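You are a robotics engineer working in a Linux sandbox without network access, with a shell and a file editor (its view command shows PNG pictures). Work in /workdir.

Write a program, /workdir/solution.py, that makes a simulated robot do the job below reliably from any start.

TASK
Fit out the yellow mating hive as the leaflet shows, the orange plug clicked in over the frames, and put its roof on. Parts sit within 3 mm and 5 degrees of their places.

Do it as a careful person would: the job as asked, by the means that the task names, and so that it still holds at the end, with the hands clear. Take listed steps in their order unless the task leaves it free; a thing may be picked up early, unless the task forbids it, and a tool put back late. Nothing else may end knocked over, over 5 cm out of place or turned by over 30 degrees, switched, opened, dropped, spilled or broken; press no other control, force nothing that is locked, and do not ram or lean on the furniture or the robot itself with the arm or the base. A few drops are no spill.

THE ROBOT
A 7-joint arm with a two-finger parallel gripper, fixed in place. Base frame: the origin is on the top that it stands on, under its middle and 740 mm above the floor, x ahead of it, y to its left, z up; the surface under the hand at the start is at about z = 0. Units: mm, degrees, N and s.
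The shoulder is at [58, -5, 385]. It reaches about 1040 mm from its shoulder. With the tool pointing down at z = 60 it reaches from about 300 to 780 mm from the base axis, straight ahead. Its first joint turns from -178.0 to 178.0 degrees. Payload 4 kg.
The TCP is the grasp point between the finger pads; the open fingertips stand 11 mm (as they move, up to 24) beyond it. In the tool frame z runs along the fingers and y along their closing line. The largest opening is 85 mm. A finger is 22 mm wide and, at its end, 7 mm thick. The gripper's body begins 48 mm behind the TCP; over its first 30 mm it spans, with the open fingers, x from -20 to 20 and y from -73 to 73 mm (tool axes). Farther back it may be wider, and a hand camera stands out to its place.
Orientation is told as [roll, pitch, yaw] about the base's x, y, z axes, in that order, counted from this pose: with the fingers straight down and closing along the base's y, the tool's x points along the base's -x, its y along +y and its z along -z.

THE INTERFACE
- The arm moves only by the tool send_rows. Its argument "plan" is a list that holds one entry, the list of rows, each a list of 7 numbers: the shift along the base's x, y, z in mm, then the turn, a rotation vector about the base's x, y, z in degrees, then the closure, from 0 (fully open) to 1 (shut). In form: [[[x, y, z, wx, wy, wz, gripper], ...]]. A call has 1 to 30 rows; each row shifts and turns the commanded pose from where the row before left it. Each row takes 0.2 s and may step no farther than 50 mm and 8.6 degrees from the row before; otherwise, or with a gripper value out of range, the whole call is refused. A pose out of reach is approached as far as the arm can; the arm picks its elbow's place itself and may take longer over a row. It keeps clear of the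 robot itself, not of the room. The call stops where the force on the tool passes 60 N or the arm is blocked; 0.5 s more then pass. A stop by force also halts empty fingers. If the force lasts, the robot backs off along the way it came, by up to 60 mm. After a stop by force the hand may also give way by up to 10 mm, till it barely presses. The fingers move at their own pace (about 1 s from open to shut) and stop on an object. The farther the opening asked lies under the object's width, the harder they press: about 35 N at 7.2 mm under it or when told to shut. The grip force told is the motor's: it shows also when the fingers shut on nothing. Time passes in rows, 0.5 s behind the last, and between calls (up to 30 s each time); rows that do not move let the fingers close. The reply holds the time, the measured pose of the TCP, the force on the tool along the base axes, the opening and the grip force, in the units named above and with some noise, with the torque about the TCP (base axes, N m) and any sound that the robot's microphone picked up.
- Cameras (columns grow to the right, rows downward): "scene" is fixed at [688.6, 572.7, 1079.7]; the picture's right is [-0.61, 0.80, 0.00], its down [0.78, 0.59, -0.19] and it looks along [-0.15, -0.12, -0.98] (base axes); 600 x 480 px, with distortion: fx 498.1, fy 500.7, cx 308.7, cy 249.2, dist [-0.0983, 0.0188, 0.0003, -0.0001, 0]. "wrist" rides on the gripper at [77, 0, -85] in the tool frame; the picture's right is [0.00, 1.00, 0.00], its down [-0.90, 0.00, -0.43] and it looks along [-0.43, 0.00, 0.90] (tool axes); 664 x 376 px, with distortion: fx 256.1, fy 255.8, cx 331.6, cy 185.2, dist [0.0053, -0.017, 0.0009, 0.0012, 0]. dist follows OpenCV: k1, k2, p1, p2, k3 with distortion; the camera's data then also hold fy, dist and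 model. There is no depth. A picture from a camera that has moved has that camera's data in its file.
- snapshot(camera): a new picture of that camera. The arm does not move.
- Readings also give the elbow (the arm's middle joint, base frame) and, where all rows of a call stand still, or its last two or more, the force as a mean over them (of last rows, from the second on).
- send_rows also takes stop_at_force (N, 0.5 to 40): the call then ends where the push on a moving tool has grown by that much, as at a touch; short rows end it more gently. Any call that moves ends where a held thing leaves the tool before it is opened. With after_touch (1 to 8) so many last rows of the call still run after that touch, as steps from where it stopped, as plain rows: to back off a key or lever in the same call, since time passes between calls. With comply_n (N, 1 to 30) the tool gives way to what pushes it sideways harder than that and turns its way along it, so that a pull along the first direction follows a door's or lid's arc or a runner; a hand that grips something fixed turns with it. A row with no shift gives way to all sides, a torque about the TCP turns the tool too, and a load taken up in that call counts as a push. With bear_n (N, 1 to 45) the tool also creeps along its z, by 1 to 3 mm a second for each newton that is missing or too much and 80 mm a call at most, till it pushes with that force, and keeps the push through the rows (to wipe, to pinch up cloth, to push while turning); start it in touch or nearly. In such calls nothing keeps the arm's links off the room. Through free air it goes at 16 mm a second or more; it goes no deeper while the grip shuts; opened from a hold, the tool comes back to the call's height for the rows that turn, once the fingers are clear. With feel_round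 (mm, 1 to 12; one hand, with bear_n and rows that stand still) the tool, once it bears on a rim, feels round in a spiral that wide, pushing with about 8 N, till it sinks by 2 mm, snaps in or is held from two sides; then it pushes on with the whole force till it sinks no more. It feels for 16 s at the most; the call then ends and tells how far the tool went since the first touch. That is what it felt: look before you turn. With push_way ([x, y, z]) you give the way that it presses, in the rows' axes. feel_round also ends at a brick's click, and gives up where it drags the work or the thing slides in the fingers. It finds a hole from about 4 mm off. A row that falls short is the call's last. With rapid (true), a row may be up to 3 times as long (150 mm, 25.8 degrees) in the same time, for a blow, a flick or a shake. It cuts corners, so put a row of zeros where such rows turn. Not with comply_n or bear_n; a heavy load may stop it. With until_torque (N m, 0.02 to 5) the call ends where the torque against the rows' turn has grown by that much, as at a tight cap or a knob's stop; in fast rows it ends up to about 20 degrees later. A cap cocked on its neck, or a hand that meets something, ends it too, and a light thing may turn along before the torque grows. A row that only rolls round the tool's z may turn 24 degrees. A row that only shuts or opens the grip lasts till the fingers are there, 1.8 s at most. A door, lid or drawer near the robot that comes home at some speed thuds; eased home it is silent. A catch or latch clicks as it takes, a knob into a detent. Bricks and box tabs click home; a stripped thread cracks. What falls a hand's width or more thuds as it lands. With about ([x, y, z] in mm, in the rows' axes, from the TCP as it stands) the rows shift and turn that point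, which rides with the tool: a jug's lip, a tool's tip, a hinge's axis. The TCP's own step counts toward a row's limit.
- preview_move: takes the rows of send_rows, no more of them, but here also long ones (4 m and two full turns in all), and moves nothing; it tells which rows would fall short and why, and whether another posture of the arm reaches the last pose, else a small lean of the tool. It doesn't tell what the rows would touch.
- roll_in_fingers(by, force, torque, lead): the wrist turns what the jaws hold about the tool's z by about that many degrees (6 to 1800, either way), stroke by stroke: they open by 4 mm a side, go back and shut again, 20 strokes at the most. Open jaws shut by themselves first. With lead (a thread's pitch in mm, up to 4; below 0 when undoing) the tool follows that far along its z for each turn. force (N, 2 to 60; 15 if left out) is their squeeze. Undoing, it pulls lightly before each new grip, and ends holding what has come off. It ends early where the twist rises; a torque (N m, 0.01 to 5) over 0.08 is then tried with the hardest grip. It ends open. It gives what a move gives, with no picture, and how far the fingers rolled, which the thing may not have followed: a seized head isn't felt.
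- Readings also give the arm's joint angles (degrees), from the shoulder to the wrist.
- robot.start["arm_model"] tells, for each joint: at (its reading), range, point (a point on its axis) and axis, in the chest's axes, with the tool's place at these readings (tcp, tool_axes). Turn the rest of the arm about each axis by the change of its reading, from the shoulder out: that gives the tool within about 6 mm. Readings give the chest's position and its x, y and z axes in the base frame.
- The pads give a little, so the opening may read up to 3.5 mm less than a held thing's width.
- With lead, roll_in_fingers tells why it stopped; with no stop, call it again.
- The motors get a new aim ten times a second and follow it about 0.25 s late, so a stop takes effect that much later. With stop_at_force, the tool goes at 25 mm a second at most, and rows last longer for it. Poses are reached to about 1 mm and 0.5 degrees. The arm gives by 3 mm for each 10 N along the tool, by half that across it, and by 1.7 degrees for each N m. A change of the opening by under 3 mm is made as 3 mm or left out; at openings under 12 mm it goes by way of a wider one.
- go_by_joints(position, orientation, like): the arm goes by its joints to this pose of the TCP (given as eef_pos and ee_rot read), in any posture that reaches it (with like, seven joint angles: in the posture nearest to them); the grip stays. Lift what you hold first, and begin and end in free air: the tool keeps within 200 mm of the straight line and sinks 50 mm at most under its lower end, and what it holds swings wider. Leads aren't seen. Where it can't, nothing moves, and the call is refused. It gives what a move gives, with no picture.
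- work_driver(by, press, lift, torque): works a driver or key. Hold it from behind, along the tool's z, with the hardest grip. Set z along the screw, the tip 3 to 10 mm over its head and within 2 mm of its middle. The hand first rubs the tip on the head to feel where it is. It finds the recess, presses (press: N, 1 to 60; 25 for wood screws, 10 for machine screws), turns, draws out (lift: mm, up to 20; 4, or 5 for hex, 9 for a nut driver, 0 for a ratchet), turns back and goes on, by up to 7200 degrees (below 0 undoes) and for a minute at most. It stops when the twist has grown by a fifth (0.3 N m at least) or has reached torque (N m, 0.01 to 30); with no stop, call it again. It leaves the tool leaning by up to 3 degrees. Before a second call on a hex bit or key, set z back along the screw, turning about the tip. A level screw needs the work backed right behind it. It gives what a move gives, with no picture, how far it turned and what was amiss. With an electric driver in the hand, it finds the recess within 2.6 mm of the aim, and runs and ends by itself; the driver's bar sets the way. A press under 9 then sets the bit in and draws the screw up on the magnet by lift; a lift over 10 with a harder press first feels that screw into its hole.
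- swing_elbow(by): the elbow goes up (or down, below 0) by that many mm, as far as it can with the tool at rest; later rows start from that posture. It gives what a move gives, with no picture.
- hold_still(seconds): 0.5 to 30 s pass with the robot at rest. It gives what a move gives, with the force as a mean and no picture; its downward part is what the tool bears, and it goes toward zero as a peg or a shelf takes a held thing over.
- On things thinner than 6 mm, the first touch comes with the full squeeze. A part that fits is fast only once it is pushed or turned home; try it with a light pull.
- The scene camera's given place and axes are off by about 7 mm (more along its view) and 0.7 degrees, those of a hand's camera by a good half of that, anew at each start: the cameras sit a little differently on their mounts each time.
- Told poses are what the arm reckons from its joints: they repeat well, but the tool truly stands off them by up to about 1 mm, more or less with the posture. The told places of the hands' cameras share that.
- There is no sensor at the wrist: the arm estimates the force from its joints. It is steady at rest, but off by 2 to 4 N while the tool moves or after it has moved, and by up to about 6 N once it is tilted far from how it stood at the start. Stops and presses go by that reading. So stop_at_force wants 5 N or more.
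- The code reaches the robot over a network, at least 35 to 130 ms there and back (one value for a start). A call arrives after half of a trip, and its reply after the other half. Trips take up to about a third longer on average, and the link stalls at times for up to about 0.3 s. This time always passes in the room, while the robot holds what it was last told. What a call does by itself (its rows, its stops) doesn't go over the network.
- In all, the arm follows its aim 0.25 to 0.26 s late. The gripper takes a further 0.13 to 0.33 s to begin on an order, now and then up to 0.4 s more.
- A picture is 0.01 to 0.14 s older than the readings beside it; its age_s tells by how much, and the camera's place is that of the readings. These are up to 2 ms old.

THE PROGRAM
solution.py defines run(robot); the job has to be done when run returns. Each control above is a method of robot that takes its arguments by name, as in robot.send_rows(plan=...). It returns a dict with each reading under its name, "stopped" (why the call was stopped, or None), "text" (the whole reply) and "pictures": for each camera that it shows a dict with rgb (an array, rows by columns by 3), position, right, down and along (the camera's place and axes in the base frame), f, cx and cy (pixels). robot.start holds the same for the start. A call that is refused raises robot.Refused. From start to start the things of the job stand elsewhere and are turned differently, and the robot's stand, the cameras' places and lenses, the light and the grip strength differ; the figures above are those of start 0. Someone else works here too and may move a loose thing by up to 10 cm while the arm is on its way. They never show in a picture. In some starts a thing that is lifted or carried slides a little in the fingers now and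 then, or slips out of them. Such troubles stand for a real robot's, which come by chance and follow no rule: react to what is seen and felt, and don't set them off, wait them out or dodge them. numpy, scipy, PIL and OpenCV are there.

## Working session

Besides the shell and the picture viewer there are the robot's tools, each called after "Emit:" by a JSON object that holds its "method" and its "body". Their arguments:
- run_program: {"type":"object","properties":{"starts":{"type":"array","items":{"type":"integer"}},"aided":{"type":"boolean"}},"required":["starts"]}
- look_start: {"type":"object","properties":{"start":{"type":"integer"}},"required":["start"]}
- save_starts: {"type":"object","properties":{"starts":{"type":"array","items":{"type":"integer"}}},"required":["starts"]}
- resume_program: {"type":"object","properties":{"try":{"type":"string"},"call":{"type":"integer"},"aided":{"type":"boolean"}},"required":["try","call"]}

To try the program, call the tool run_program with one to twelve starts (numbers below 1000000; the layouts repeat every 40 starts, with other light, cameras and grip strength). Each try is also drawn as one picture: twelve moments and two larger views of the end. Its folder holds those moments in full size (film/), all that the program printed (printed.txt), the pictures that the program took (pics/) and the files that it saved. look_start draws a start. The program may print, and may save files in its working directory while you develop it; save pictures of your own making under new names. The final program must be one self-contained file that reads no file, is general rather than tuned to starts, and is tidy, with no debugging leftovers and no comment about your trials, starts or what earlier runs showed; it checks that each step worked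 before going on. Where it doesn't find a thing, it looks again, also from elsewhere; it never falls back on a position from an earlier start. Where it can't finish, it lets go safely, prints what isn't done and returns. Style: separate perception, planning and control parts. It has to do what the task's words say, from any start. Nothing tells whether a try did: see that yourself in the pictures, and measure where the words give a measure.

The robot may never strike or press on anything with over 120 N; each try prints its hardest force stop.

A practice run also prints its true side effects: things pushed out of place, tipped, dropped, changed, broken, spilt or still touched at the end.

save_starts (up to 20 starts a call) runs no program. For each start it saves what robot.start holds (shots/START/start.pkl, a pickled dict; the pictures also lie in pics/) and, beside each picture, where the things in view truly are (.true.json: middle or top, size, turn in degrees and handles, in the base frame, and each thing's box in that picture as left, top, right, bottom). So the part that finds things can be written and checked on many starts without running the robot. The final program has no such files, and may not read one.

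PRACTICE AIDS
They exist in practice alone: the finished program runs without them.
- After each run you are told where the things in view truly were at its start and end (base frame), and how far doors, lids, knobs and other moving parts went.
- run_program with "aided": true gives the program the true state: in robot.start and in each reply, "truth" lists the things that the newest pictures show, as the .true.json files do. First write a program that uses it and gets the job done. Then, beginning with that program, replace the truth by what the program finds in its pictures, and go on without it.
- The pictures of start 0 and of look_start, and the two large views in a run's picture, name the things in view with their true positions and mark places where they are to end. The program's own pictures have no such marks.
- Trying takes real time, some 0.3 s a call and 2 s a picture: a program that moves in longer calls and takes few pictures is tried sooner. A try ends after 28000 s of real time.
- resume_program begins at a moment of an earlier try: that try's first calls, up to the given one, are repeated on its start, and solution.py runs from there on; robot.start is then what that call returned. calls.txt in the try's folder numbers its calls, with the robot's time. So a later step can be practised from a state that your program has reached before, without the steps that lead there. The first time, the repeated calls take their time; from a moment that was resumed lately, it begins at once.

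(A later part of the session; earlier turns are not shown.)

```bash
cd /workdir/dev; cat p3_vision.py p6_control.py
```

```text
# =============================================================================
# Perception: pictures, outlines of the models in them, search and fitting
# =============================================================================

WRIST_MOUNT = shift(76.9, 0.0, -84.1) @ turn(-19.99, -19.95, 88.38)
SWELL = 0.6  # px by which blur and bevels may move a whole silhouette in or out

# Per material: hue and its spread (degrees), least and most saturation, least and most brightness.
# Brightness counts from the table's for coloured materials, and from that of the surroundings for grey ones.
COLOURS = {
    YELLOW: (46, 8, 0.34, 1.0, 0.4, 9), PINE: (36, 9, 0.18, 0.48, 0.6, 9), LINER: (29, 8, 0.26, 0.62, 0.15, 1.6),
    BROWN: (23, 7, 0.22, 0.62, 0.2, 1.6), COMB: (39, 11, 0.42, 1.0, 0.2, 9), WHITE: (0, 999, 0.0, 0.16, 1.1, 9),
    RED: (0, 12, 0.27, 1.0, 0.3, 9), BLUE: (215, 14, 0.33, 1.0, 0.1, 9), ORANGE: (25, 8, 0.5, 1.0, 0.7, 9),
    WAX: (41, 9, 0.33, 0.8, 0.7, 9), PLY: (39, 10, 0.15, 0.44, 0.98, 9), TIN: (0, 999, 0.0, 0.2, 1.04, 9),
    GREEN: (150, 35, 0.1, 1.0, 0.0, 0.8), HOLE: (0, 999, 0.0, 1.0, 0.0, 0.85), PAPER: (0, 999, 0.0, 0.15, 1.1, 9),
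}

# Shades are counted in steps of redness, blueness, brightness (as logarithms) and grain.
SHADES, SHADE_STEP, SHADE_ZERO = (36, 30, 12, 5), np.array([0.04, 0.08, 0.22, 0.077]), np.array([14, 20, 12, 0])


def ramp(value, width):
    return np.clip(0.5 + value / width, 0, 1)


def lookup(image, uv, interpolation=cv2.INTER_LINEAR):
    """Image values at an array of pixel positions with at least two leading axes."""
    flat = uv.reshape(len(uv), -1, 2).astype(np.float32)
    values = cv2.remap(image, flat, None, interpolation, borderMode=cv2.BORDER_REPLICATE)
    return values.reshape(uv.shape[:-1] + image.shape[2:])


def likeness_to(material, hue, saturation, brightness):
    """How well colours suit a material, from 0 to 1."""
    own, spread, pale, vivid, dark, bright = COLOURS[material]
    return (ramp(spread - np.abs((hue - own + 180) % 360 - 180), 8) * ramp(saturation - pale + 0.1 * (pale == 0), 0.1)
            * ramp(vivid - saturation + 0.1 * (vivid == 1), 0.1) * ramp(brightness - dark, 0.2)
            * ramp(bright - brightness, 0.3)).astype(np.float32)


class Camera:
    """What is known of the error in a camera's told pose, and of the colours that it gives the materials."""

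    def __init__(self, sigma):
        self.sigma, self.greys = np.array(sigma, float), []
        self.palette = np.zeros((len(MATERIALS) + 1,) + SHADES, np.float32)
        self.reset()

    def reset(self):
        self.error, self.correction, self.calibrated = np.zeros(6), np.eye(4), False

    def correct(self):
        self.correction = shift(*self.error[:3]) @ turn(*self.error[3:])

    @property
    def grey(self):
        """The colour of the table."""
        return np.median(self.greys, axis=0) if self.greys else np.full(3, 0.45)

    def balanced(self, rgb):
        """Hue, saturation and brightness of an image, less the camera's cast; the table's brightness is 1."""
        gain = (self.grey.mean() / self.grey * [0.97, 1.0, 1.02]) ** 0.7
        hue, saturation, value = cv2.split(cv2.cvtColor((rgb * gain).astype(np.float32), cv2.COLOR_RGB2HSV))
        return hue, saturation, value / np.float32(self.grey.max())

    def odds(self):
        """Log frequencies of each material's shades: loose ones for a part in new light, and strict ones."""
        counts = self.palette / (self.palette.sum((1, 2, 3, 4), keepdims=True) + 1e-9)
        near, far = (gaussian_filter(counts, spread, mode="nearest").reshape(len(counts), -1)
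                     for spread in ((0, 0.7, 0.7, 1.3, 0.6), (0, 1.8, 1.5, 3.5, 0.8)))
        red, blue, green, _ = ((np.indices(SHADES).reshape(4, -1).T + 0.5 - SHADE_ZERO) * SHADE_STEP).T
        colours = self.balanced(np.maximum(np.exp(np.dstack([red + green, green, blue + green])) - 0.02, 0))
        loose = 0.3 * near + 0.3 * far
        loose[MESH] += loose[WHITE]
        for material in set(COLOURS) - {WHITE, TIN, PAPER, HOLE}:
            likeness = likeness_to(material, *colours)[0]
            loose[material] += 0.4 * likeness / likeness.sum()
        return np.log(loose + 1e-5), np.log(0.9 * near + 0.1 * far + 2e-5)


class View:
    """One picture. `robot` lists the robot's bodies as (shape, pose); `tool` is given for the wrist camera."""

    def __init__(self, picture, camera, robot, tool=None):
        self.camera, self.robot, self.tool = camera, robot, tool
        self.told = shift(*picture["position"])
        self.told[:3, :3] = Rotation.from_matrix(np.c_[picture["right"], picture["down"], picture["along"]]).as_matrix()
        if tool is not None:
            self.told = tool @ WRIST_MOUNT
        self.focal = np.array([picture["f"], picture.get("fy", picture["f"])])
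        self.middle = np.array([picture["cx"], picture["cy"]])
        self.dist = np.array(picture.get("dist", np.zeros(5)), float)
        rgb = np.asarray(picture["rgb"], np.float32) / 255
        self.size = np.array(rgb.shape[1::-1])
        self.light = rgb ** 2
        smooth = cv2.GaussianBlur(rgb, (0, 0), 0.7)
        _, saturation, value = cv2.split(cv2.cvtColor(smooth, cv2.COLOR_RGB2HSV))
        grey = (saturation < 0.22) & (value > 0.2)
        if grey.sum() > 500:
            camera.greys.append(np.median(smooth[grey], axis=0))
        self.level, self.hsv, self.maps = float(camera.grey.max()), camera.balanced(smooth), {}

    @property
    def pose(self):
        return self.told @ self.camera.correction

    def distort(self, xy):
        k1, k2, p1, p2, k3 = self.dist
        x, y = xy[..., 0], xy[..., 1]
        r = np.minimum(x * x + y * y, 3.0)
        scale = 1 + r * (k1 + r * (k2 + r * k3))
        return np.stack([x * scale + 2 * p1 * x * y + p2 * (r + 2 * x * x),
                         y * scale + 2 * p2 * x * y + p1 * (r + 2 * y * y)], -1)

    def project(self, points):
        local = carry(inverse(self.pose), points)
        return self.distort(local[..., :2] / np.maximum(local[..., 2:], 1.0)) * self.focal + self.middle

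    def rays(self, uv):
        seen = (uv - self.middle) / self.focal
        xy = seen.copy()
        for _ in range(8):
            xy += seen - self.distort(xy)
        return unit(np.concatenate([xy, np.ones_like(xy[..., :1])], -1)) @ self.pose[:3, :3].T

    def shows(self, uv, border=4):
        return np.all((uv > border) & (uv < self.size - 1 - border), -1)

    def scale(self, point):
        """Pixels per mm at a point."""
        return self.focal[0] / max(carry(inverse(self.pose), point)[2], 40.0)

    def likeness(self, material):
        """How well each pixel's colour suits a material, from 0 to 1."""
        if material not in self.maps:
            hue, saturation, brightness = self.hsv
            if material in (WHITE, TIN, PAPER):
                brightness = brightness / (cv2.blur(cv2.blur(brightness, (71, 71)), (71, 71)) + 1e-3)
            self.maps[material] = likeness_to(material, hue, saturation, brightness)
        return self.maps[material]

    def suits(self, materials, uv):
        """The likeness of each row of pixel positions to that row's material."""
        result = np.zeros(uv.shape[:-1], np.float32)
        for material in set(materials.tolist()) & set(COLOURS):
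            rows = materials == material
            result[rows] = lookup(self.likeness(material), uv[rows])
        return result

    def cast(self, bodies, rays):
        """Distance, material, face and body number of what each ray meets first."""
        origin, count = self.pose[:3, 3], len(rays)
        depth, material = np.full(count, np.inf), np.full(count, BACKGROUND)
        face, body = np.zeros(count, int), np.full(count, -1)
        for number, (shape, pose) in enumerate(bodies):
            towards = carry(pose, shape.centre) - origin
            near = np.flatnonzero(towards @ towards - (rays @ towards) ** 2 < shape.radius ** 2)
            if len(near):
                hit = shape.cast(carry(inverse(pose), origin), rays[near] @ pose[:3, :3])
                first = hit[0] < depth[near]
                rows = near[first]
                depth[rows], material[rows], face[rows] = (values[first] for values in hit)
                body[rows] = number
        return depth, material, face, body


class Outline:
    """Points on the visible edges of a shape, with the materials expected on the two sides of each."""

    def __init__(self, view, shape, pose, others, spacing=5.0, gap=1.3):
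        eye, step = view.pose[:3, 3], spacing / view.scale(carry(pose, shape.centre))
        points, along = self.edge_points(shape, carry(inverse(pose), eye), step)
        world = carry(pose, points)
        uv = view.project(world)
        tangent = view.project(world + 0.2 * along @ pose[:3, :3].T) - uv
        keep = view.shows(uv) & (np.linalg.norm(tangent, axis=1) > 0.02)
        depth = np.linalg.norm(world - eye, axis=1)
        keep[keep] = view.cast([(shape, pose)], unit(world[keep] - eye))[0] > depth[keep] - 0.3
        points, uv, depth, normal = points[keep], uv[keep], depth[keep], unit(tangent[keep])[:, ::-1] * (1, -1)
        offsets = np.array([-gap, gap, -2.4 * gap, 2.4 * gap])
        rays = view.rays(uv[:, None] + offsets[:, None] * normal[:, None]).reshape(-1, 3)
        far, material, face, body = (a.reshape(-1, 4) for a in view.cast([(shape, pose)] + others, rays))
        mine = body == 0
        edge = (material[:, 0] != material[:, 1]) | (face[:, 0] != face[:, 1]) | (body[:, 0] != body[:, 1])
        edge &= mine[:, :2].any(1) & ~(mine & (material >= MESH))[:, :2].any(1)
        hidden = ((body > 0) & (far < depth[:, None] - 0.5)).any(1)
        # Of points that crowd together on the same edge in the picture, one is enough.
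        cells = np.c_[uv // (0.7 * spacing), np.round(normal * np.where(mine[:, :1], 1, -1)),
                      material[:, 0] != material[:, 1], edge, hidden]
        edge &= np.isin(np.arange(len(uv)), np.unique(cells @ 9.0 ** np.array([9, 5, 4, 3, 2, 1, 0]), True)[1])
        keep = edge & ~hidden
        self.hidden = (edge & hidden).sum()
        flip = ~mine[keep, 0]
        self.points, self.uv, self.scale = points[keep], uv[keep], view.focal[0] / depth[keep]
        self.normal = np.where(flip[:, None], -normal[keep], normal[keep])
        self.inner = np.where(flip, material[keep, 1], material[keep, 0])
        self.outer = np.where(flip, material[keep, 0], material[keep, 1])
        self.clean = ((face[:, :2] == face[:, 2:]) & (material[:, :2] == material[:, 2:])).all(1)[keep]
        self.border, self.silhouette = self.inner != self.outer, ~mine[keep, :2].all(1)

    @staticmethod
    def edge_points(shape, eye, step):
        lines, points, along = [shape.edges], [], []
        for x, y, radius, z0, z1, material in shape.rods:
            angle = np.linspace(0, 2 * np.pi, max(12, int(8 * radius / step)), endpoint=False)
            for z in (z1,) if material == HOLE else (z0, z1):
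                points.append(np.c_[x + radius * np.cos(angle), y + radius * np.sin(angle), 0 * angle + z])
                along.append(np.c_[-np.sin(angle), np.cos(angle), 0 * angle])
            away = np.hypot(eye[0] - x, eye[1] - y)
            if away > radius and material != HOLE:
                for a in np.arctan2(eye[1] - y, eye[0] - x) + np.array([-1, 1]) * np.arccos(radius / away):
                    lines.append([[(x + radius * np.cos(a), y + radius * np.sin(a), z) for z in (z0, z1)]])
        lines = np.concatenate(lines)
        span = lines[:, 1] - lines[:, 0]
        counts = np.round(np.linalg.norm(span, axis=1) / step + 0.1).astype(int)
        line = np.repeat(np.arange(len(lines)), counts)
        part = (np.arange(len(line)) - np.repeat(np.cumsum(counts) - counts, counts) + 0.5) / counts[line]
        return np.vstack(points + [lines[line, 0] + part[:, None] * span[line]]), np.vstack(along + [unit(span[line])])

    def match(self, view, reach):
        """The offset along each normal to the best picture edge within reach (px), and that edge's merit."""
        steps = np.arange(-reach - 2.5, reach + 2.6, 0.5)
        uv = self.uv[:, None] + steps[:, None] * self.normal[:, None]
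        across = self.normal[:, None, ::-1] * (1, -1)
        profile = sum(lookup(view.light, uv + k * across, cv2.INTER_CUBIC) for k in (-1.2, 0, 1.2)) / 3
        slope = np.linalg.norm(profile[:, 5:-3] - profile[:, 3:-5], axis=2)
        before = np.linalg.norm(profile[:, 4:-4] - profile[:, 2:-6], axis=2)
        after = np.linalg.norm(profile[:, 6:-2] - profile[:, 4:-4], axis=2)
        strength = np.minimum(slope / (profile[:, 4:-4].mean(2) + 0.15 * view.level ** 2) / 0.3, 1.5)
        own, other = view.suits(self.inner, uv), view.suits(self.outer, uv)
        colour = np.where(self.border[:, None], own[:, :-8] * (1 - 0.6 * own[:, 8:]) + 0.3 * other[:, 8:],
                          0.7 * np.minimum(own[:, :-8], own[:, 8:]))
        merit = (slope >= before) * (slope > after) * strength * (0.15 + colour)
        best = (merit * np.exp(-(steps[4:-4] / (reach + 0.5)) ** 2)).argmax(1)
        a, b, c, merit = (values[np.arange(len(best)), best] for values in (before, slope, after, merit))
        return steps[4:-4][best] + np.clip(0.25 * (a - c) / (a - 2 * b + c - 1e-9), -0.3, 0.3), merit


def agreement(view, shape, pose, others):
    """The share of a shape's border that the picture bears out, and how many points of that border show."""
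    outline = Outline(view, shape, pose, others, spacing=2.5)
    count = int(outline.border.sum())
    if count < 6:
        return 0.0, 0
    tolerance = np.maximum(0.55 * outline.scale, 1.1 if view.tool is None or view.camera.calibrated else 2.2)
    offset, merit = outline.match(view, round(min(tolerance.max() + 0.9, 3)))
    if outline.silhouette.sum() > 40:
        offset -= outline.silhouette * np.clip(np.median(offset[outline.silhouette]), -SWELL, SWELL)
    good = ramp(merit - 0.25, 0.25) * ramp(tolerance - np.abs(offset), 0.8)
    return good[outline.border].sum() / (count + 6), count


def novelty(view, shape, pose, old, others):
    """The share of a shape's outline that lies off the outline that it has in an old pose."""
    new, known = Outline(view, shape, pose, others, 3).uv, Outline(view, shape, old, others, 1).uv
    return (cdist(new, known).min(1) > 1.1).mean() if len(new) and len(known) else 1.0


def uncovered(view, shape, pose, material):
    """How many pixels have the colour of a material though the shape would not show there."""
    rows, columns = np.nonzero(cv2.erode(view.likeness(material), np.ones((3, 3)))[::2, ::2] > 0.5)
    return 4 * np.isinf(view.cast([(shape, pose)], view.rays(2.0 * np.c_[columns, rows]))[0]).sum()


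def search(view, shape, poses, others, span, gap=3.0, axes=((1, 0, 0), (0, 1, 0))):
    """Slide each pose by up to `span` along two axes; the best (score, pose) of each, best first."""
    results, axes = [], np.array(axes, float)
< truncated lines 269-364 >
...=================================================================

class Chart:
    """A picture without its distortion, at half its size, beside what the known bodies would show there."""

    def __init__(self, view, bodies):
        self.view, self.eye, self.size = view, view.pose[:3, 3], view.size // 2
        self.lens = np.c_[np.diag(np.r_[view.focal / 2, 0])[:, :2], np.r_[view.middle / 2, 1]] @ inverse(view.pose)[:3]
        pixels = np.dstack(np.meshgrid(*[np.arange(size) for size in self.size], [1.0]))
        rays = pixels.reshape(-1, 3) @ np.linalg.inv(self.lens[:, :3]).T
        depth, material, _, _ = view.cast(bodies + view.robot, unit(rays))
        self.depth, self.material = (depth / np.linalg.norm(rays, axis=1)).astype(np.float32), material
        rgb = np.sqrt(view.light) + 0.02
        red, green, blue = np.log(cv2.split(cv2.GaussianBlur(rgb, (0, 0), 0.9)))
        grain = cv2.blur(np.abs(np.log(rgb[..., 1]) - cv2.GaussianBlur(green, (0, 0), 1.2)), (5, 5))
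        traits = np.dstack([red - green, blue - green, green, np.sqrt(np.abs(grain))])
        uv = view.project(self.eye + 100 * rays).reshape(*self.size[::-1], 2)
        steps = lookup(traits, uv).reshape(-1, 4) / SHADE_STEP + SHADE_ZERO
        self.shade = np.ravel_multi_index(steps.astype(int).T, SHADES, mode="clip")
        self.clues = None

    def learn(self, but=()):
        """Add the picture's colours to those that the camera knows for each material."""
        plan, kernel = self.material.reshape(self.size[::-1]).astype(np.float32), np.ones((3, 3))
        plain = (cv2.erode(plan, kernel) == cv2.dilate(plan, kernel)).ravel()
        palette = self.view.camera.palette.reshape(len(MATERIALS) + 1, -1)
        for material in np.setdiff1d(self.material[plain], but).astype(int):
            shades = self.shade[plain & (self.material == material)]
            palette[material] += np.bincount(shades, minlength=palette.shape[1]) / np.sqrt(len(shades))

    def weigh(self, odds):
        """For each material, how much better each pixel suits it than what is expected there, from -1 to 1."""
        sought, expected = odds
        self.clues = np.clip((sought[:, self.shade] - expected[self.material, self.shade]) / 2.5, -1, 1)
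        return self

    def read(self, clues, materials, seen):
        """The clues at points in the lens's coordinates, 0 for those that do not show."""
        column, row, depth = seen[..., 0, :], seen[..., 1, :], np.maximum(seen[..., 2, :], 1)
        column, row = (column / depth + 0.5).astype(np.int32), (row / depth + 0.5).astype(np.int32)
        inside = (column > 0) & (column < self.size[0]) & (row > 0) & (row < self.size[1]) & (depth > 60)
        pixel = (row * self.size[0] + column) * inside
        return clues.take(materials * len(self.depth) + pixel) * (inside & (depth < self.depth[pixel] + 2))


FLIPS = [turn(x=180), turn(y=180), turn(z=180), turn(x=90), turn(x=-90)]
SIGHTS = Rotation.random(300, random_state=0).apply(UP)


@functools.lru_cache(None)
def aspects(shape):
    """For each direction of sight: points spread over what shows of a shape, their materials, and that area."""
    points, materials, areas = [], [], []
    rank = np.arange(2500)
    disc = shape.radius * np.sqrt(rank / len(rank))[:, None] * np.c_[np.cos(2.39996 * rank), np.sin(2.39996 * rank)]
    for sight in SIGHTS:
        rays = unit(disc @ np.linalg.svd([sight])[2][1:] - 1000 * sight)
        depth, material, _ = shape.cast(shape.centre + 1000 * sight, rays)
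        hits = np.flatnonzero(np.isfinite(depth))
        picks = np.random.default_rng(0).choice(hits, 240, replace=len(hits) < 240)
        points.append(np.c_[1000 * sight + depth[picks, None] * rays[picks], np.ones(len(picks))].T)
        materials.append(material[picks])
        areas.append(len(hits))
    return np.array(points, np.float32), np.array(materials), np.array(areas) / max(areas)


class Quest:
    """Searches a box of space for the poses of a shape that best explain what is new in several charts."""

    CELL = 4.0

    def __init__(self, charts, shape, bodies, centre, span):
        self.charts, self.shape, self.random = charts, shape, np.random.default_rng(0)
        self.low, self.centre, self.span = np.r_[centre - span - shape.radius, -10], centre, span
        self.solid = np.zeros(((np.r_[centre + span + shape.radius, 260] - self.low) // self.CELL).astype(int), bool)
        self.solid[:, :, :2] = True
        for other, pose in bodies:
            for low, high in zip(other.low[:len(other.boxes)] + 1.8, other.high - 1.7):
                inner = np.stack(np.meshgrid(*map(np.arange, low, high, [3.0] * 3)), -1).reshape(-1, 3)
                self.solid.flat[self.cells(carry(pose, inner))] = True
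        self.skin = self.random.permutation(shape.skin(6))[:120] - shape.centre

    def cells(self, points):
        steps = np.moveaxis((points - self.low) / self.CELL, -1, 0).astype(int)
        return np.ravel_multi_index(steps, self.solid.shape, mode="clip")

    def rate(self, poses, count=240):
        """Scores for poses of the shape's middle, from that many points in each chart."""
        points, materials, areas = aspects(self.shape)
        turns, middles = poses[:, :3, :3], poses[:, :3, 3]
        skin = self.skin[:count] @ turns.transpose(0, 2, 1) + middles[:, None]
        scores = -2.0 * self.solid.take(self.cells(skin)).mean(1)
        for chart in self.charts:
            sight = (np.einsum("nij,ni->nj", turns, chart.eye - middles) @ SIGHTS.T).argmax(1)
            seen = (chart.lens @ poses).astype(np.float32) @ points[sight, :, :count]
            clues = chart.read(chart.clues, materials[sight, :count], seen)
            nearness = (260 / np.maximum(seen[:, 2].mean(1), 150)) ** 2
            scores += clues.mean(1) * areas[sight] * nearness / len(self.charts)
        return scores

    def sites(self, count):
        """Places for the shape's middle, drawn by how much the pictures speak for them."""
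        steps = np.arange(-self.span, self.span, 8.0)
        sites = np.stack(np.meshgrid(self.centre[0] + steps, self.centre[1] + steps, np.arange(4, 180, 8.0), [1.0]))
        sites, support = sites.reshape(4, -1), 0
        for chart in self.charts:
            clues = chart.clues[np.unique(self.shape.material)].max(0).reshape(chart.size[::-1])
            size = 0.12 * self.shape.radius * chart.view.scale(np.r_[self.centre, 50])
            support = support + chart.read(cv2.GaussianBlur(clues, (0, 0), size), 0, chart.lens @ sites)
        weight = np.maximum(support, 1e-3).astype(float) ** 4
        return sites[:3, self.random.choice(len(weight), count, p=weight / weight.sum())].T

    def climb(self, poses, size, count):
        """Each pose, or a better one at about this angle (radians) from it; the best first, without repeats."""
        tries = np.repeat(poses[:, None], 30, axis=1)
        steps = self.random.normal(0, size, (len(tries), 30, 6)) * np.linspace(0, 1, 30)[:, None] ** 0.5
        turns = Rotation.from_rotvec(steps[..., 3:].reshape(-1, 3)).as_matrix().reshape(-1, 30, 3, 3)
        tries[..., :3, :3] = turns @ tries[..., :3, :3]
        tries[..., :3, 3] += 0.5 * self.shape.radius * steps[..., :3]
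        scores = self.rate(tries.reshape(-1, 4, 4), count).reshape(-1, 30)
        order = np.argsort(-scores.max(1))
        poses = tries[order, scores.argmax(1)[order]]
        traits = (poses[:, :3] / (1, 1, 1, 0.5 * self.shape.radius)).reshape(len(poses), -1)
        return poses[~np.tril(cdist(traits, traits) < 0.35, -1).any(1)]

    def best(self, hints):
        """The best poses that climbs from the hints and from many chance poses arrive at."""
        poses = np.tile(np.eye(4), (30000, 1, 1))
        poses[:, :3, :3] = Rotation.random(len(poses), random_state=0).as_matrix()
        poses[:, :3, 3] = self.sites(len(poses))
        poses = poses[np.argsort(-self.rate(poses, 40))]
        for keep, size, count in ((800, 0.3, 40), (600, 0.2, 40), (400, 0.15, 60), (200, 0.1, 60)):
            poses = self.climb(poses[:keep], size, count)
        flipped = [pose @ flip for pose in poses[:20] for flip in FLIPS]
        poses = np.array([hint @ shift(*self.shape.centre) for hint in hints] + flipped + list(poses[:80]))
        for size, count in ((0.12, 80), (0.08, 80), (0.05, 120), (0.03, 240), (0.02, 240)):
            poses = self.climb(poses, size, count)[:round(1000 * size) + 20]
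        return poses @ shift(*-self.shape.centre)


# =============================================================================
# Control: moving the arm, working the fingers, taking pictures
# =============================================================================

class Trouble(Exception):
    """A step has not gone as planned."""


class Dropped(Trouble):
    """The held thing has left the fingers."""


class Missing(Trouble):
    """A thorough search has not found a thing."""


class Hopeless(Trouble):
    """Trying again would not help."""


def ramped_strides(length, top, gain):
    """The lengths of the rows of one call, which grow and shrink by `gain`, and cover at most this length."""
    for count in range(1, 31):
        rank = np.arange(1, count + 1)
        strides = np.minimum(gain * np.minimum(rank, rank[::-1]), top)
        if strides.sum() >= length:
            break
    return strides * min(length / strides.sum(), 1.0)


class Control:
    """The robot, commanded by poses. `aim` is the commanded pose, and `pose` the measured one."""

    def __init__(self, robot, hand):
        self.robot, self.hand, self.clicked = robot, hand, False
        self.note(robot.start)
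        self.aim = self.pose
        self.arm = Kinematics(robot.start["arm_model"], np.array(robot.start["chest position"]))
        self.cameras = {"wrist": Camera([3, 3, 3, 0.4, 0.4, 0.4]), "scene": Camera([8, 8, 12, 0.7, 0.7, 0.7])}
        self.closure = float(np.clip(1 - self.opening / 85, 0, 1))

    def note(self, reading):
        self.reading, self.hand.pose = reading, pose_of_reading(reading)
        self.clicked |= bool(re.search(r"heard:.*(snap|click)", reading.get("text") or ""))

    @property
    def pose(self):
        return self.hand.pose

    @property
    def posture(self):
        return np.array(self.reading["joint angles"], float)

    @property
    def opening(self):
        return self.reading["gripper_width"]

    def send(self, steps, **options):
        rows = [[float(value) for value in step] + [self.closure] for step in steps]
        self.note(self.robot.send_rows(plan=[rows], **options))
        stop = self.reading["stopped"] or ("out of reach" if "out of reach" in self.reading["text"] else "")
        self.aim = self.pose if stop else functools.reduce(nudged, steps, self.aim)
        if "left the tool" in stop:
            raise Dropped("it slipped out of the fingers")
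        return stop

    def feel(self, poses, stride=45.0, **options):
        """Move through the poses, starting and ending gently; why the move was stopped, if it was."""
        path = [self.aim] + list(poses)
        marks = np.cumsum([0] + [max(apart(a, b) * np.array([1, 5.5])) + 1e-6 for a, b in zip(path, path[1:])])
        stretch = max(np.hypot(*self.arm.wrist(pose)[:2]) for pose in path)
        gain, done, stop = np.interp(stretch, (560, 660), (12, 4)), 0.0, ""
        while done < marks[-1] - 1e-7 and not stop:
            places = done + np.cumsum(ramped_strides(marks[-1] - done, stride, gain))
            numbers = np.interp(places, marks, np.arange(len(path))) - 1e-9
            rows = [nudged(path[int(n)], n % 1 * difference(path[int(n) + 1], path[int(n)])) for n in numbers]
            done, stop = places[-1], self.send([difference(b, a) for a, b in zip([self.aim] + rows, rows)], **options)
        return stop

    def move(self, poses, stride=45.0):
        """Move through free air. If the outstretched arm stalls, it goes on from where it has got to."""
        for _ in range(4):
            path, idle = through([self.aim] + poses, 5), np.array(self.reading["force"])
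            stop = self.feel(poses, stride)
            pushed = np.linalg.norm(self.reading["force"] - idle) > 15
            if "blocked" not in stop or pushed or self.arm.slack(self.pose) > 60:
                break
            done = np.argmin([apart(self.pose, pose)[0] for pose in path])
            poses = [shift(*(self.pose - path[done])[:2, 3]) @ pose for pose in path[done:]]
        if not stop and apart(self.pose, poses[-1])[0] > 2:
            stop = self.send([np.zeros(6)])
            self.aim = self.pose
        if self.reading["stopped"] or apart(self.pose, poses[-1])[0] > 12:
            raise Trouble(f"the arm did not get through ({stop})")

    def settle(self, pose):
        """Move straight to a pose, and correct what is missing."""
        self.move([pose], 20)
        for _ in range(2):
            if not within(self.pose, pose, 0.3, 0.15):
                self.aim = self.pose
                self.move([pose])

    def press(self, most):
        """Push down ever harder, giving way to the sides, till something clicks or the force is reached."""
        idle = np.array(self.reading["force"])
        for _ in range(20):
            force = self.reading["force"] - idle
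            if self.clicked or force[2] > most or self.send([np.r_[0.15 * force[:2], -1.5, 0, 0, 0]] * 2):
                break

    def swing(self, posture):
        """Go by the joints to a posture in free air; whether the arm has found a way."""
        pose = self.arm.forward(posture[None])[0][0]
        try:
            self.note(self.robot.go_by_joints(position=pose[:3, 3].tolist(), like=posture.tolist(),
                                              orientation=angles_of_pose(pose).tolist()))
        except self.robot.Refused:
            return False
        self.aim = self.pose
        if self.reading["stopped"]:
            raise Trouble(f"the arm did not get through ({self.reading['stopped']})")
        return True

    def set_opening(self, opening):
        self.closure = float(np.clip(1 - opening / 85, 0, 1))
        self.send([np.zeros(6)])

    def look(self, name):
        self.send([np.zeros(6)])
        return self.view(name, self.robot.snapshot(camera=name)["pictures"][name])

    def view(self, name, picture):
        tool, opening = self.pose.copy(), round(min(self.opening, 85))
        if name == "wrist":
            axes = np.c_[picture["right"], picture["down"], picture["along"]]
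            tool[:3, :3] = Rotation.from_matrix(axes @ WRIST_MOUNT[:3, :3].T).as_matrix()
            self.hand.pose = tool
            hand = [(finger_shape(opening), tool), (knuckle_shape(opening), tool)]
            return View(picture, self.cameras[name], hand, tool)
        robot = [(finger_shape(opening), tool), (palm_shape(opening), tool), (STAND, np.eye(4)), (POLE, np.eye(4))]
        return View(picture, self.cameras[name], robot + self.arm.bodies(self.posture))
```

```bash
cd /workdir/dev; cat p4_kit.py; cat t43.py
```

```text
# How far a pose may be off, along and about the axes.
FLAT = (12, 12, 0.05, 0.02, 0.02, 8)
ON_TABLE = (12, 12, 0.6, 0.2, 0.2, 8)  # as the arm's own errors make it seem
IN_SLOT = (2, 3, 2, 2, 2, 2)
IN_RACK = (0.2, 3, 1, 0.5, 2, 1)
SEATED = (1.2, 1.2, 0.3, 0.3, 0.3, 1)
IN_HAND = (0.5, 0.7, 1.5, 0.4, 3, 0.4)
SLIPPED = (3, 0.7, 3, 0.5, 4, 0.5)
COCKED = (3, 1.5, 3, 4, 4, 2)
MISJUDGED = (8, 8, 6, 0.7, 0.7, 3)  # by a camera that is not calibrated
ADRIFT = (8, 8, 8, 8, 8, 8)
WORKSPACE = 1150

# A fitted pose, the share of its border that the pictures bear out, and how many points of that border show.
Fit = collections.namedtuple("Fit", "share count pose")
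NO_FIT = Fit(0.0, 0, None)


def table_doubt(view):
    return ON_TABLE if view.tool is not None and view.camera.calibrated else FLAT


def best_of(fits):
    return max(fits, key=lambda found: found.share * found.count ** 0.25, default=NO_FIT)


def settle_on_table(view, shape, pose, others):
    unknown = Unknown(shape, pose, shift(*carry(pose, shape.centre)), table_doubt(view), others)
    fit([view], [unknown], (5, 4, 3, 2, 1.5))
    share, count = agreement(view, shape, unknown.pose, others)
    framed = view.shows(view.project(carry(unknown.pose, shape.skin(20)))).mean()
    return Fit(share * min(1.0, 0.5 + framed), count, unknown.pose)


def spots(view, marks, radius, height, others, near):
    """Places on the table over which the picture shows a patch of these materials, the likeliest first."""
    centre, span = (np.zeros(2), WORKSPACE) if near is None else near
    cell = np.clip(radius / 12, 3, 8)
    steps = np.arange(-span - radius, span + radius, cell)
    x, y = np.meshgrid(centre[0] + steps, centre[1] + steps)
    points = np.stack([x, y, 0 * x + height], -1)
    uv, rays = view.project(points), points - view.pose[:3, 3]
    cover = np.max([lookup(view.likeness(mark), uv) for mark in marks], 0)
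    cover *= view.shows(uv, 0) & (unit(rays) @ view.pose[:3, 2] > 0.45)
    marked = cover > 0.1
    cover[marked] *= np.isinf(view.cast(others, unit(rays[marked]))[0])
    core, wide = (cv2.GaussianBlur(cover, (0, 0), size * radius / cell) for size in (0.45, 1.0))
    patch = core - 0.9 * wide
    peak = (patch == cv2.dilate(patch, np.ones((7, 7)))) & (patch > 0.03)
    peak &= np.hypot(x - centre[0], y - centre[1]) < span
    return points[peak][np.argsort(-patch[peak])]


def bar_handles(width):
    """A hanging part is taken across its top bar, or by a lug when it lies flat."""
    return [Handle((0, 0, -5), "x", width, (0, -25, 25))] + [
        Handle((0, y, -5), "z", 10, (0, -6, 6), range(0, 360, 10)) for y in (-61, 61)]


def edge_handles(width, edge, side, foot):
    """A hanging part may also be taken across any of its edges, or by the lip of its top bar."""
    points = [(0, y, z) for y in (-side, side) for z in (-35, -60, foot)] + [(0, 0, foot)]
    return [Handle(point, "x", edge, tilts=ALL_ROUND) for point in points] + [
        Handle((0, y, -5), "x", width, tilts=ALL_ROUND) for y in (-61, -45, 45, 61)] + [
        Handle((x, y, -5), "z", 10, tilts=(90, 270)) for x in (-4.3, 4.3) for y in (-36, -18, 0, 18, 36)]


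class Kit:
    """Where the things are, as far as the pictures have shown."""

    def __init__(self):
        self.bench = None
        self.hand = Thing("hand", finger_shape(85))
        self.leaflet = Thing("leaflet", LEAFLET, [PAPER], [LEAFLET_LEAN])
        self.hive = Thing("hive", HIVE, [YELLOW, LINER], handles=[
            Handle((0, y, RIM - 2.5), "y", 5, (-90, -45, 0, 45, 90), (0,)) for y in (-71.5, 71.5)] + [
            Handle((x, 0, RIM - 2.5), "x", 4.6, (-40, 0, 40), (0,)) for x in (-118.7, 118.7)])
        self.rack = Thing("rack", RACK, [PINE, COMB, BROWN])
        self.rest = Thing("plug rest", REST, [BROWN], period=0)
        self.gate = Thing("gate", GATE, [RED], [turn(x=75.56), turn(x=-90), turn(x=180)], handles=[
            Handle((0, -1.5, 76), "x", 50, tilts=range(-60, 61, 5)),
            Handle((0, -1.5, 55), "x", 50, tilts=range(-110, 111, 10)),
            Handle((0, -1.5, 15), "x", 50, tilts=range(40, 321, 10)),
            Handle((0, -12, 72), "x", 26, tilts=range(-90, 91, 10)),
            Handle((0, -1.5, 40), "z", 80, tilts=range(0, 360, 20))], spares=[
            Handle((0, -13, 70), "x", 26, tilts=range(95, 266, 5))] + [
            Handle((0, -1.5, z), "x", 50, tilts=range(95, 266, 5)) for z in (35, 55)])
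        self.feeder = Thing("feeder", FEEDER, [BLUE], [turn(), turn(y=90), turn(x=90)], 180, [
            Handle((0, 0, 83), "y", 12), Handle((0, 0, 70), "x", 50, (-35, 35), range(-110, 111, 10))], [
            Handle((0, y, z), "x", 50, tilts=ALL_ROUND) for y in (-44, 0, 44) for z in (12, 45, 78)] + [
            Handle((x, y, 84), "x", 3, tilts=range(-45, 46, 15)) for x in (-23.5, 23.5) for y in (-30, 30)] + [
            Handle((0, y, 84), "y", width, (0, -6, 6), range(-60, 61, 15))
            for y, width in ((-54.5, 3), (0, 12), (54.5, 3))])
        self.excluder = Thing("excluder", EXCLUDER, [WHITE], [turn(y=88.64), turn(x=83.25)], 180,
                              bar_handles(8), edge_handles(8, 4, 53.5, -91))
        self.frames = [Thing(f"frame {number}", FRAME, [PINE, COMB], [turn(y=88.5), turn(x=80.3), turn()], 180,
                             bar_handles(14), edge_handles(14, 10, 51, -83)) for number in (1, 2, 3, 4)]
        twists = (0, -12, 12, -24, 24)
        self.board = Thing("crown board", BOARD, [PLY], handles=[
            Handle((0, 0, 17), "x", 12, (0, -22, 22), twists=twists), Handle((0, 0, 17), "y", 76)], spares=[
            Handle((x, y, 3), "z", 6, tilts=ALL_ROUND) for x in (-104, 0, 104) for y in (-57, 0, 57) if x or y])
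        self.plug = Thing("plug", PLUG, [ORANGE], [turn(y=90), turn(y=62.6), turn(y=180)], 0, [
            Handle((0, 0, z), "y", 27.5, tilts=range(-180, 180, 5)) for z in (12, 16)], [
            Handle((0, 0, 9), "x", 27.5, tilts=ALL_ROUND)])
        self.roof = Thing("roof", ROOF, [BROWN], period=180, handles=[
            Handle((0, 0, 53), "y", 18, (0, -18, 18, -34, 34), twists=twists)])
        self.parts = self.frames + [self.excluder, self.gate, self.feeder, self.board, self.plug, self.roof]
        for thing, place in zip(self.parts, RACK_FRAMES + [RACK_EXCLUDER]):
            thing.carrier, thing.local, thing.seat = self.rack, place, place
        self.things = [self.hive, self.feeder, self.board, self.rack, self.roof, self.leaflet, self.gate, self.plug,
                       self.rest, self.excluder] + self.frames

    def bodies(self, *without):
        """Shape and pose of all known things but these and what they carry."""
        return [(thing.shape, thing.pose) for thing in self.things
                if thing.known and not any(thing is other or thing.rides(other) for other in without)]

    def obstacles(self, *without):
        """The bodies, the robot's stand, and the wall, which runs behind the robot and the leaflet."""
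        fixed = [(STAND, np.eye(4)), (POLE, np.eye(4))]
        if self.leaflet.known:
            foot, top = carry(self.leaflet.pose, [(0, 0, 0), (0, 0, 307)])
            mirrored = np.cross(top, foot)[2] < 0
            fixed.append((WALL, turn(z=heading(top)) @ (shift(z=1500) @ turn(x=180) if mirrored else turn())))
        return self.bodies(*without) + fixed

    def loose(self):
        return [thing for thing in self.things if thing.carrier is None]

    def lost(self):
        return [thing for thing in self.parts if not thing.known and thing.last is not None]

    def standing(self):
        """The things that are known to rest on the table."""
        return [thing for thing in self.loose() if thing.known and thing.levelled(thing.pose) is not None]

    def mark_bench(self):
        """Note the stretch of the bench that the things stand on: it is sure to bear a part."""
        feet = np.vstack([carry(pose, shape.skin(20)) for shape, pose in self.bodies()] + [[(60, 0, 0)]])
        self.bench = cv2.convexHull(feet[feet[:, 2] < 12, :2].astype(np.float32))

    def inland(self, site):
        """How far a place lies inside that stretch."""
        return cv2.pointPolygonTest(self.bench, (float(site[0]), float(site[1])), True)

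    def over_hive(self, thing):
        """Whether a thing lies in the hive or on it."""
        if not thing.known:
            return False
        points = carry(inverse(self.hive.pose) @ thing.pose, thing.shape.skin(12))
        return bool(np.all(np.abs(points[:, :2]) < (116, 69), axis=1).any())

    def laden(self, thing):
        """The shape of a thing together with what it carries."""
        load = [box for other in self.things if other.carrier is thing for box in other.shape.boxes_at(other.local)]
        return Shape(thing.shape.boxes + load, thing.shape.rods) if load else thing.shape

    def plausible(self, thing, pose):
        """Whether a thing can rest in this pose: borne under its middle, and not deep inside anything."""
        points = carry(pose, thing.shape.skin(5))
        gaps = np.min([points[:, 2]] + [shape.distance(carry(inverse(other), points))
                                        for shape, other in self.obstacles(thing)], 0)
        borne = gaps < 3.5
        for other in set(self.lost()) - {thing}:  # it may still be near its last place
            borne |= other.shape.distance(carry(inverse(other.last), points)) < 30
        contacts, middle = points[borne, :2].astype(np.float32), carry(pose, [thing.shape.centre])
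        if self.leaflet.known and UNDER_LEAFLET.distance(carry(inverse(upright(self.leaflet.pose)), middle)) < 0:
            return False
        return gaps.min() > -3 and len(contacts) > 0 \
            and cv2.pointPolygonTest(cv2.convexHull(contacts), middle[0, :2].tolist(), True) > -9

    # ---- fitting near a given pose

    def unknown(self, thing, sigma, pose):
        pivot = shift(*carry(pose, thing.shape.centre))
        if thing.carrier is self.hand:
            pivot = self.hand.pose @ shift(z=15) @ turn(y=heading(self.hand.pose[2, [2, 0]]))
        elif thing.carrier is self.rack:
            pivot = pose @ shift(z=8 - thing.seat[2, 3])
        elif thing.carrier is not None:
            pivot[:3, :3] = thing.carrier.pose[:3, :3]
        others = [(other.shape, other.pose) for other in self.things if other.known and other is not thing]
        if self.excluder.rides(self.hive) and (thing is self.hive or thing.rides(self.hive)):
            others.append((SHADOW, self.hive.pose))
        return Unknown(thing.shape, pose, pivot, sigma, others)

    def refit(self, views, thing, sigma, pose):
        fits = []
        for reaches in ((4, 3, 2, 1.5) if views[0].tool is None else (6, 4, 3, 2, 1.5), (2, 1.5, 1.5)):
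            unknown = self.unknown(thing, sigma, pose)
            fit(views, [unknown], reaches)
            shares, counts = np.array([agreement(view, thing.shape, unknown.pose, unknown.others + view.robot)
                                       for view in views]).T
            fits.append(Fit(shares @ counts / max(counts.sum(), 1), counts.sum(), unknown.pose))
            if fits[0].share > 0.7:
                break
        return max(fits, key=lambda found: found.share)

    def remeasure(self, views, thing):
        """The fit of a part that does not lie on the table; it is taken to be in its seat if that looks as good."""
        if thing.carrier is self.rack:
            slot, foot = self.rack.pose @ thing.seat, (0, 0, 8 - thing.seat[2, 3])
            fits = [self.refit(views, thing, IN_RACK, slot)]
            for lean in (-6, 6, -12, 12, -18, 18, -24, 24) if fits[0].share < 0.7 else ():
                fits.append(self.refit(views, thing, IN_RACK, slot @ turned_about(np.eye(4), foot, y=lean)))
            return max(fits, key=lambda found: (found.share + 0.15 * (found is fits[0])) * found.count ** 0.5)
        found = self.refit(views, thing, IN_SLOT, thing.pose)
        if thing.seat is None:
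            return found
        seated = self.refit(views, thing, SEATED, thing.carrier.pose @ thing.seat)
        return found if seated.share < 0.75 and found.share > max(seated.share + 0.07, 0.6) else seated

    def sight_hive(self, view):
        """The fit of the hive in the picture of a camera that is not calibrated yet."""
        hive, others = self.hive, self.bodies(self.hive) + view.robot
        poses = [raised(hive.pose, height) @ turn(z=yaw) for height in (-10, -5, 0, 5, 10) for yaw in (-2, 0, 2)]
        guesses = search(view, HIVE, poses, others, 28, 2.0)
        found = best_of(self.refit([view], hive, MISJUDGED, guess) for _, guess in guesses[:3])
        if found.share < 0.7:
            moved = self.find(view, hive, (hive.centre[:2], 150), hive.pose)
            found = best_of([found, self.refit([view], hive, MISJUDGED, moved.pose)]) if moved.share else found
        return found

    def landing_board(self, view, pose):
        """How much speaks for the landing board of a hive in this pose, or against it."""
        points = carry(pose, HIVE.skin(4)[HIVE.skin(4)[:, 1] < -76])
        rays, uv = points - view.pose[:3, 3], view.project(points)
        depth = view.cast([(HIVE, pose)] + self.bodies(self.hive) + view.robot, unit(rays))[0]
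        seen = view.shows(uv) & (depth > np.linalg.norm(rays, axis=1) - 1)
        return (lookup(view.likeness(LINER), uv[None])[0] - 0.3)[seen].sum()

    def calibrate(self, views, sightings):
        """Fit the cameras' errors to pictures in which the hive seems to stand so; whether they all agree then."""
        ahead, reverse = (sum(self.landing_board(view, pose @ turn(z=yaw)) for view, pose in zip(views, sightings))
                          for yaw in (0, 180))
        sightings = [pose @ turn(z=180 * (reverse > ahead)) for pose in sightings]
        unknown = self.unknown(self.hive, FLAT, upright(sightings[-1]))
        reconcile(views, sightings, unknown)
        fit(views, [unknown], (3, 2, 1.5, 1.5), calibrate=True)
        for view in views:
            view.camera.calibrated = True
        for thing in self.loose():
            if thing.known:
                thing.pose = unknown.pose @ (turn() if thing is self.hive else inverse(sightings[0]) @ thing.pose)
        shares = [agreement(view, HIVE, unknown.pose, unknown.others + view.robot)[0] for view in views]
        self.hive.sure = bool(min(shares) > 0.55)
        return self.hive.sure

    def learn(self, view, but=()):
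        Chart(view, self.bodies()).learn(but)

    def track(self, view, thing):
        """Bring a thing's pose up to date. True if seen, False if it has gone, None if the picture does not tell."""
        level, close = thing.levelled(thing.pose) if thing.carrier is None else None, view.tool is not None
        if level is not None:
            found = self.refit([view], thing, table_doubt(view), level)
        else:
            found = self.remeasure([view], thing) if close else NO_FIT
        if found.count < 25:
            return None
        if found.share < 0.6 and level is not None:
            other = self.find(view, thing, (thing.centre[:2], 150), level)
            if other.share > max(found.share + 0.1, 0.55) and other.count > 0.6 * found.count:
                found = other
        if found.share < 0.45:
            thing.sure &= found.share > 0.3
            return None if found.share > 0.3 else False
        if close or not np.less(thing.offset(found.pose, thing.pose), (7, 15)).all():
            thing.pose, thing.sure = found.pose, close
        return True

    def gauge(self, view, part):
        """Measure how a part sits in the fingers, where it may have sunk or turned; whether it shows there."""
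        tool, others = self.hand.pose, self.bodies(part) + view.robot
        down, pads = -unit(tool[2, :3] * (1, 0, 1)), (0, 0, 15)

        def trials(sigma, drops, turns):
            poses = [tool @ raised(turned_about(part.local, pads, **angles), drop, down)
                     for drop in drops for angles in turns]
            guesses = search(view, part.shape, poses, others, 4, 2.0, tool[:3, [0, 2]].T)
            moved = (self.refit([view], part, sigma, guess) for _, guess in guesses[:8])
            return [found for found in moved if novelty(view, part.shape, found.pose, fits[0].pose, others) > 0.08]

        def merit(found):
            move = inverse(tool) @ found.pose @ inverse(part.local)
            slide = carry(move, pads) - pads
            oddness = np.linalg.norm(slide - 0.7 * max(slide @ down, 0) * down) + 0.3 * np.linalg.norm(rotvec(move))
            left_over = uncovered(view, part.shape, found.pose, RED) if part is self.gate else 0
            return found.share + 0.09 * (found is fits[0]) - oddness / 80 - 3 / (found.count + 1) - left_over / 1500

        fits = [self.refit([view], part, IN_HAND, part.pose)]
        fits += trials(SLIPPED, (0, 6, 12), [{"y": angle} for angle in range(-16, 17, 4)])
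        if max(fits, key=merit).share < 0.78:
            fits += trials(SLIPPED, (0, 6, 12, 18, 24), [{"y": angle} for angle in range(-60, 61, 5)])
            fits += trials(COCKED, (0,), [{"x": angle} for angle in range(-20, 21, 4)])
        found = max(fits, key=merit)
        if found.share >= 0.35:
            part.pose = found.pose
        return found.share >= 0.35

    # ---- searching

    def find(self, view, thing, near=None, like=None):
        """The best fit of a thing on the table, `near` (place, radius) or anywhere, turned `like` a pose or anyhow."""
        shape, others = self.laden(thing), self.bodies(thing) + view.robot
        marked = np.isin(shape.material, thing.marks)
        low, high = shape.low[marked].min(0), shape.high[marked].max(0)
        middle, radius = (low + high) / 2, np.linalg.norm(np.sort(high - low)[1:]) / 2
        step = np.clip(800 / shape.radius, 4, 20)
        if like is None:
            fits, turns = [], [turn(z=yaw) @ rest for rest in thing.rests
                               for yaw in np.arange(0, max(thing.period, 1) if abs(rest[2, 2]) > 0.99 else 360, step)]
        else:
            fits = [settle_on_table(view, shape, like, others)]
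            turns = [turn(z=yaw) @ like for yaw in step * np.arange(-(50 // step), 50 // step + 1)]
        turns = [shift(*-carry(pose, middle)[:2]) @ pose for pose in turns]
        for spot in spots(view, thing.marks, radius, carry(turns[0], middle)[2], others, near)[:8]:
            gap, tried = np.clip(0.06 * shape.radius * view.scale(spot), 1.3, 2.5), []
            for _, pose in search(view, shape, shift(*spot[:2]) @ np.array(turns), others, 0.5 * radius + 5, gap):
                if len(tried) < 4 and all(thing.offset(pose, other)[1] > 25 for other in tried):
                    tried.append(pose)
                    fits.append(settle_on_table(view, shape, pose, others))
                    if 0.3 < fits[-1].share < 0.8:
                        fits += [settle_on_table(view, shape, slid, others)
                                 for _, slid in search(view, shape, [fits[-1].pose], others, 18, 1.3)]
            if best_of(fits).share > 0.65:
                break
        return best_of(fits)

    def spot(self, view, thing, near=None):
        """Search the table for a thing, by default all round the hive; whether it was found."""
        if near is None and self.hive.known and thing is not self.hive:
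            near = self.hive.centre[:2], 520 if thing is self.leaflet else 700
        found = self.find(view, thing, near)
        seen = found.share > 0.5 and (self.bench is None or self.inland(found.pose[:2, 3]) > -150)
        if seen:
            thing.pose, thing.sure = found.pose, False
        return seen

    def update(self, view):
        """Look for all things on the table in a picture of the whole bench."""
        for thing in self.loose():
            if self.track(view, thing) is False if thing.known else thing.last is None:
                thing.sure = False
                self.spot(view, thing)
        self.learn(view)

    def quest(self, views, thing, centre, span):
        odds, bodies = views[0].camera.odds(), self.bodies(thing)
        return Quest([Chart(view, bodies).weigh(odds) for view in views], thing.shape, bodies, centre, span)

    def seek(self, views, thing, centre):
        """The fit of the best pose, whatever it is, in which close pictures show a part near a place."""
        quest, tried, results = self.quest(views, thing, centre, 260), [], [(0.0, NO_FIT)]

        def examine(pose, sigma=ADRIFT):
            found = self.refit(views, thing, sigma, pose)
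            colours = quest.rate(found.pose[None] @ shift(*thing.shape.centre))[0]
            framed = sum(view.shows(view.project(carry(found.pose, thing.shape.centre)), 10) for view in views)
            if found.count > 60 and framed > 1 and (colours > 0 or found.share > 0.8) \
                    and self.plausible(thing, found.pose):
                results.append(((found.share + 0.5 * colours) * found.count ** 0.25, found))
                results.sort(key=lambda result: -result[0])

        for hint in thing.hints:
            examine(hint, IN_SLOT)
        for view in views[-3:]:
            if (lying := self.find(view, thing, (centre, 260))).share > 0.6:
                examine(lying.pose, ON_TABLE)
        for pose in quest.best(thing.hints):
            if len(tried) < 12 and not any(np.less(thing.offset(pose, other), (12, 15)).all() for other in tried):
                tried.append(pose)
                examine(pose)
        for step in quest.random.normal(0, 3, (12, 6)):
            if 0.3 < results[0][1].share < 0.75:
                examine(nudged(results[0][1].pose @ shift(*thing.shape.centre), step) @ shift(*-thing.shape.centre))
        return results[0][1]

    def confirm(self, views, thing, enough):
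        """Measure a part again; False if the pictures show its place, and too little of it there."""
        found = self.remeasure(views, thing)
        if found.count > 60 and found.share >= enough:
            thing.pose = found.pose
        return found.count <= 60 or found.share >= enough

    def rediscover(self, views, centre, shaken):
        """Give a place to that lost part which close pictures show best; whether there is one."""
        finds = {shape: self.seek(views, thing, centre) for shape, thing in {t.shape: t for t in self.lost()}.items()}
        shape = max(finds, key=lambda shape: finds[shape].share, default=None)
        if shape is None or finds[shape].share < 0.58:
            return False
        pose = finds[shape].pose
        thing = min((thing for thing in self.lost() if thing.shape is shape),
                    key=lambda thing: min(thing.offset(thing.last, pose)[0], 25) + (thing in shaken))
        level = thing.levelled(pose)
        thing.pose, thing.sure = pose if level is None else level, True
        return True

    def recover(self, views, centre):
        """Check the parts round a place, and search for all that are lost; those found may have hidden others."""
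        shaken = [thing for thing in self.parts if thing.known and thing.levelled(thing.pose) is None
                  and np.linalg.norm(thing.centre[:2] - centre) < 260]
        for _ in range(2):
            shaken = [thing for thing in shaken if not self.confirm(views, thing, 0.6)]
        states, found = {thing: dict(vars(thing)) for thing in shaken}, True
        for thing in shaken:
            thing.lose()
        while found:
            found = self.rediscover(views, centre, shaken)
            for thing in shaken:
                if not thing.known:
                    vars(thing).update(states[thing])
                    if not self.confirm(views, thing, 0.6 if found else 0.4):
                        thing.lose()
from rv import *
import re,core
rows=[]
for d in sorted(glob.glob('/workdir/runs/027_start*')):
    s=d.split('start')[-1]; L=open(d+'/log.txt').read(); a=int(re.search(r'\[\s*(\d+)[^\n]*> insert crown',L).group(1)); b=int(re.search(r'\[\s*(\d+)[^\n]*== roof',L).group(1)); n=0
    for c in sorted(int(f[-7:-4]) for f in glob.glob(d+'/v*.pkl')):
        if not a<c<b: continue
        w,v=load('27.'+s,c,True); k=w.kit
        if v.tool is None or k.board.carrier is not k.hive: continue
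        others=k.bodies(k.board)+[(k.plug.shape,k.plug.pose)]*(k.plug.carrier is k.board)+v.robot
        o=Outline(v,BOARD,k.board.pose,others,1.5); m=(o.inner==HOLE)|(o.outer==HOLE)
        if m.sum()<10: continue
        off,merit=o.match(v,4); sign=np.where(o.inner[m]==HOLE,1,-1); P=o.points[m]; rad=unit(P[:,:2]-(HOLE_X,0))
        W=carry(k.board.pose,P); J=np.stack([np.sum((v.project(W+.1*k.board.pose[:3,i])-o.uv[m])*o.normal[m],1)/.1 for i in(0,1)],1)
        A=np.c_[J,(J*rad).sum(1)]; wt=np.minimum(merit[m]/.4,1); x=np.zeros(3)
        for _ in range(5): u=wt/(1+((off[m]-A@x)/.6)**2); x=np.linalg.lstsq(A*u[:,None],off[m]*u,rcond=None)[0]
        arc=1-np.linalg.norm(rad.mean(0))
        if arc>.7 and n<3: n+=1; print(s,c,m.sum(),f'arc {arc:.2f} px/mm {o.scale[m].mean():.1f} dx,dy,dr',x,'merit',merit[m].mean().round(2))
```

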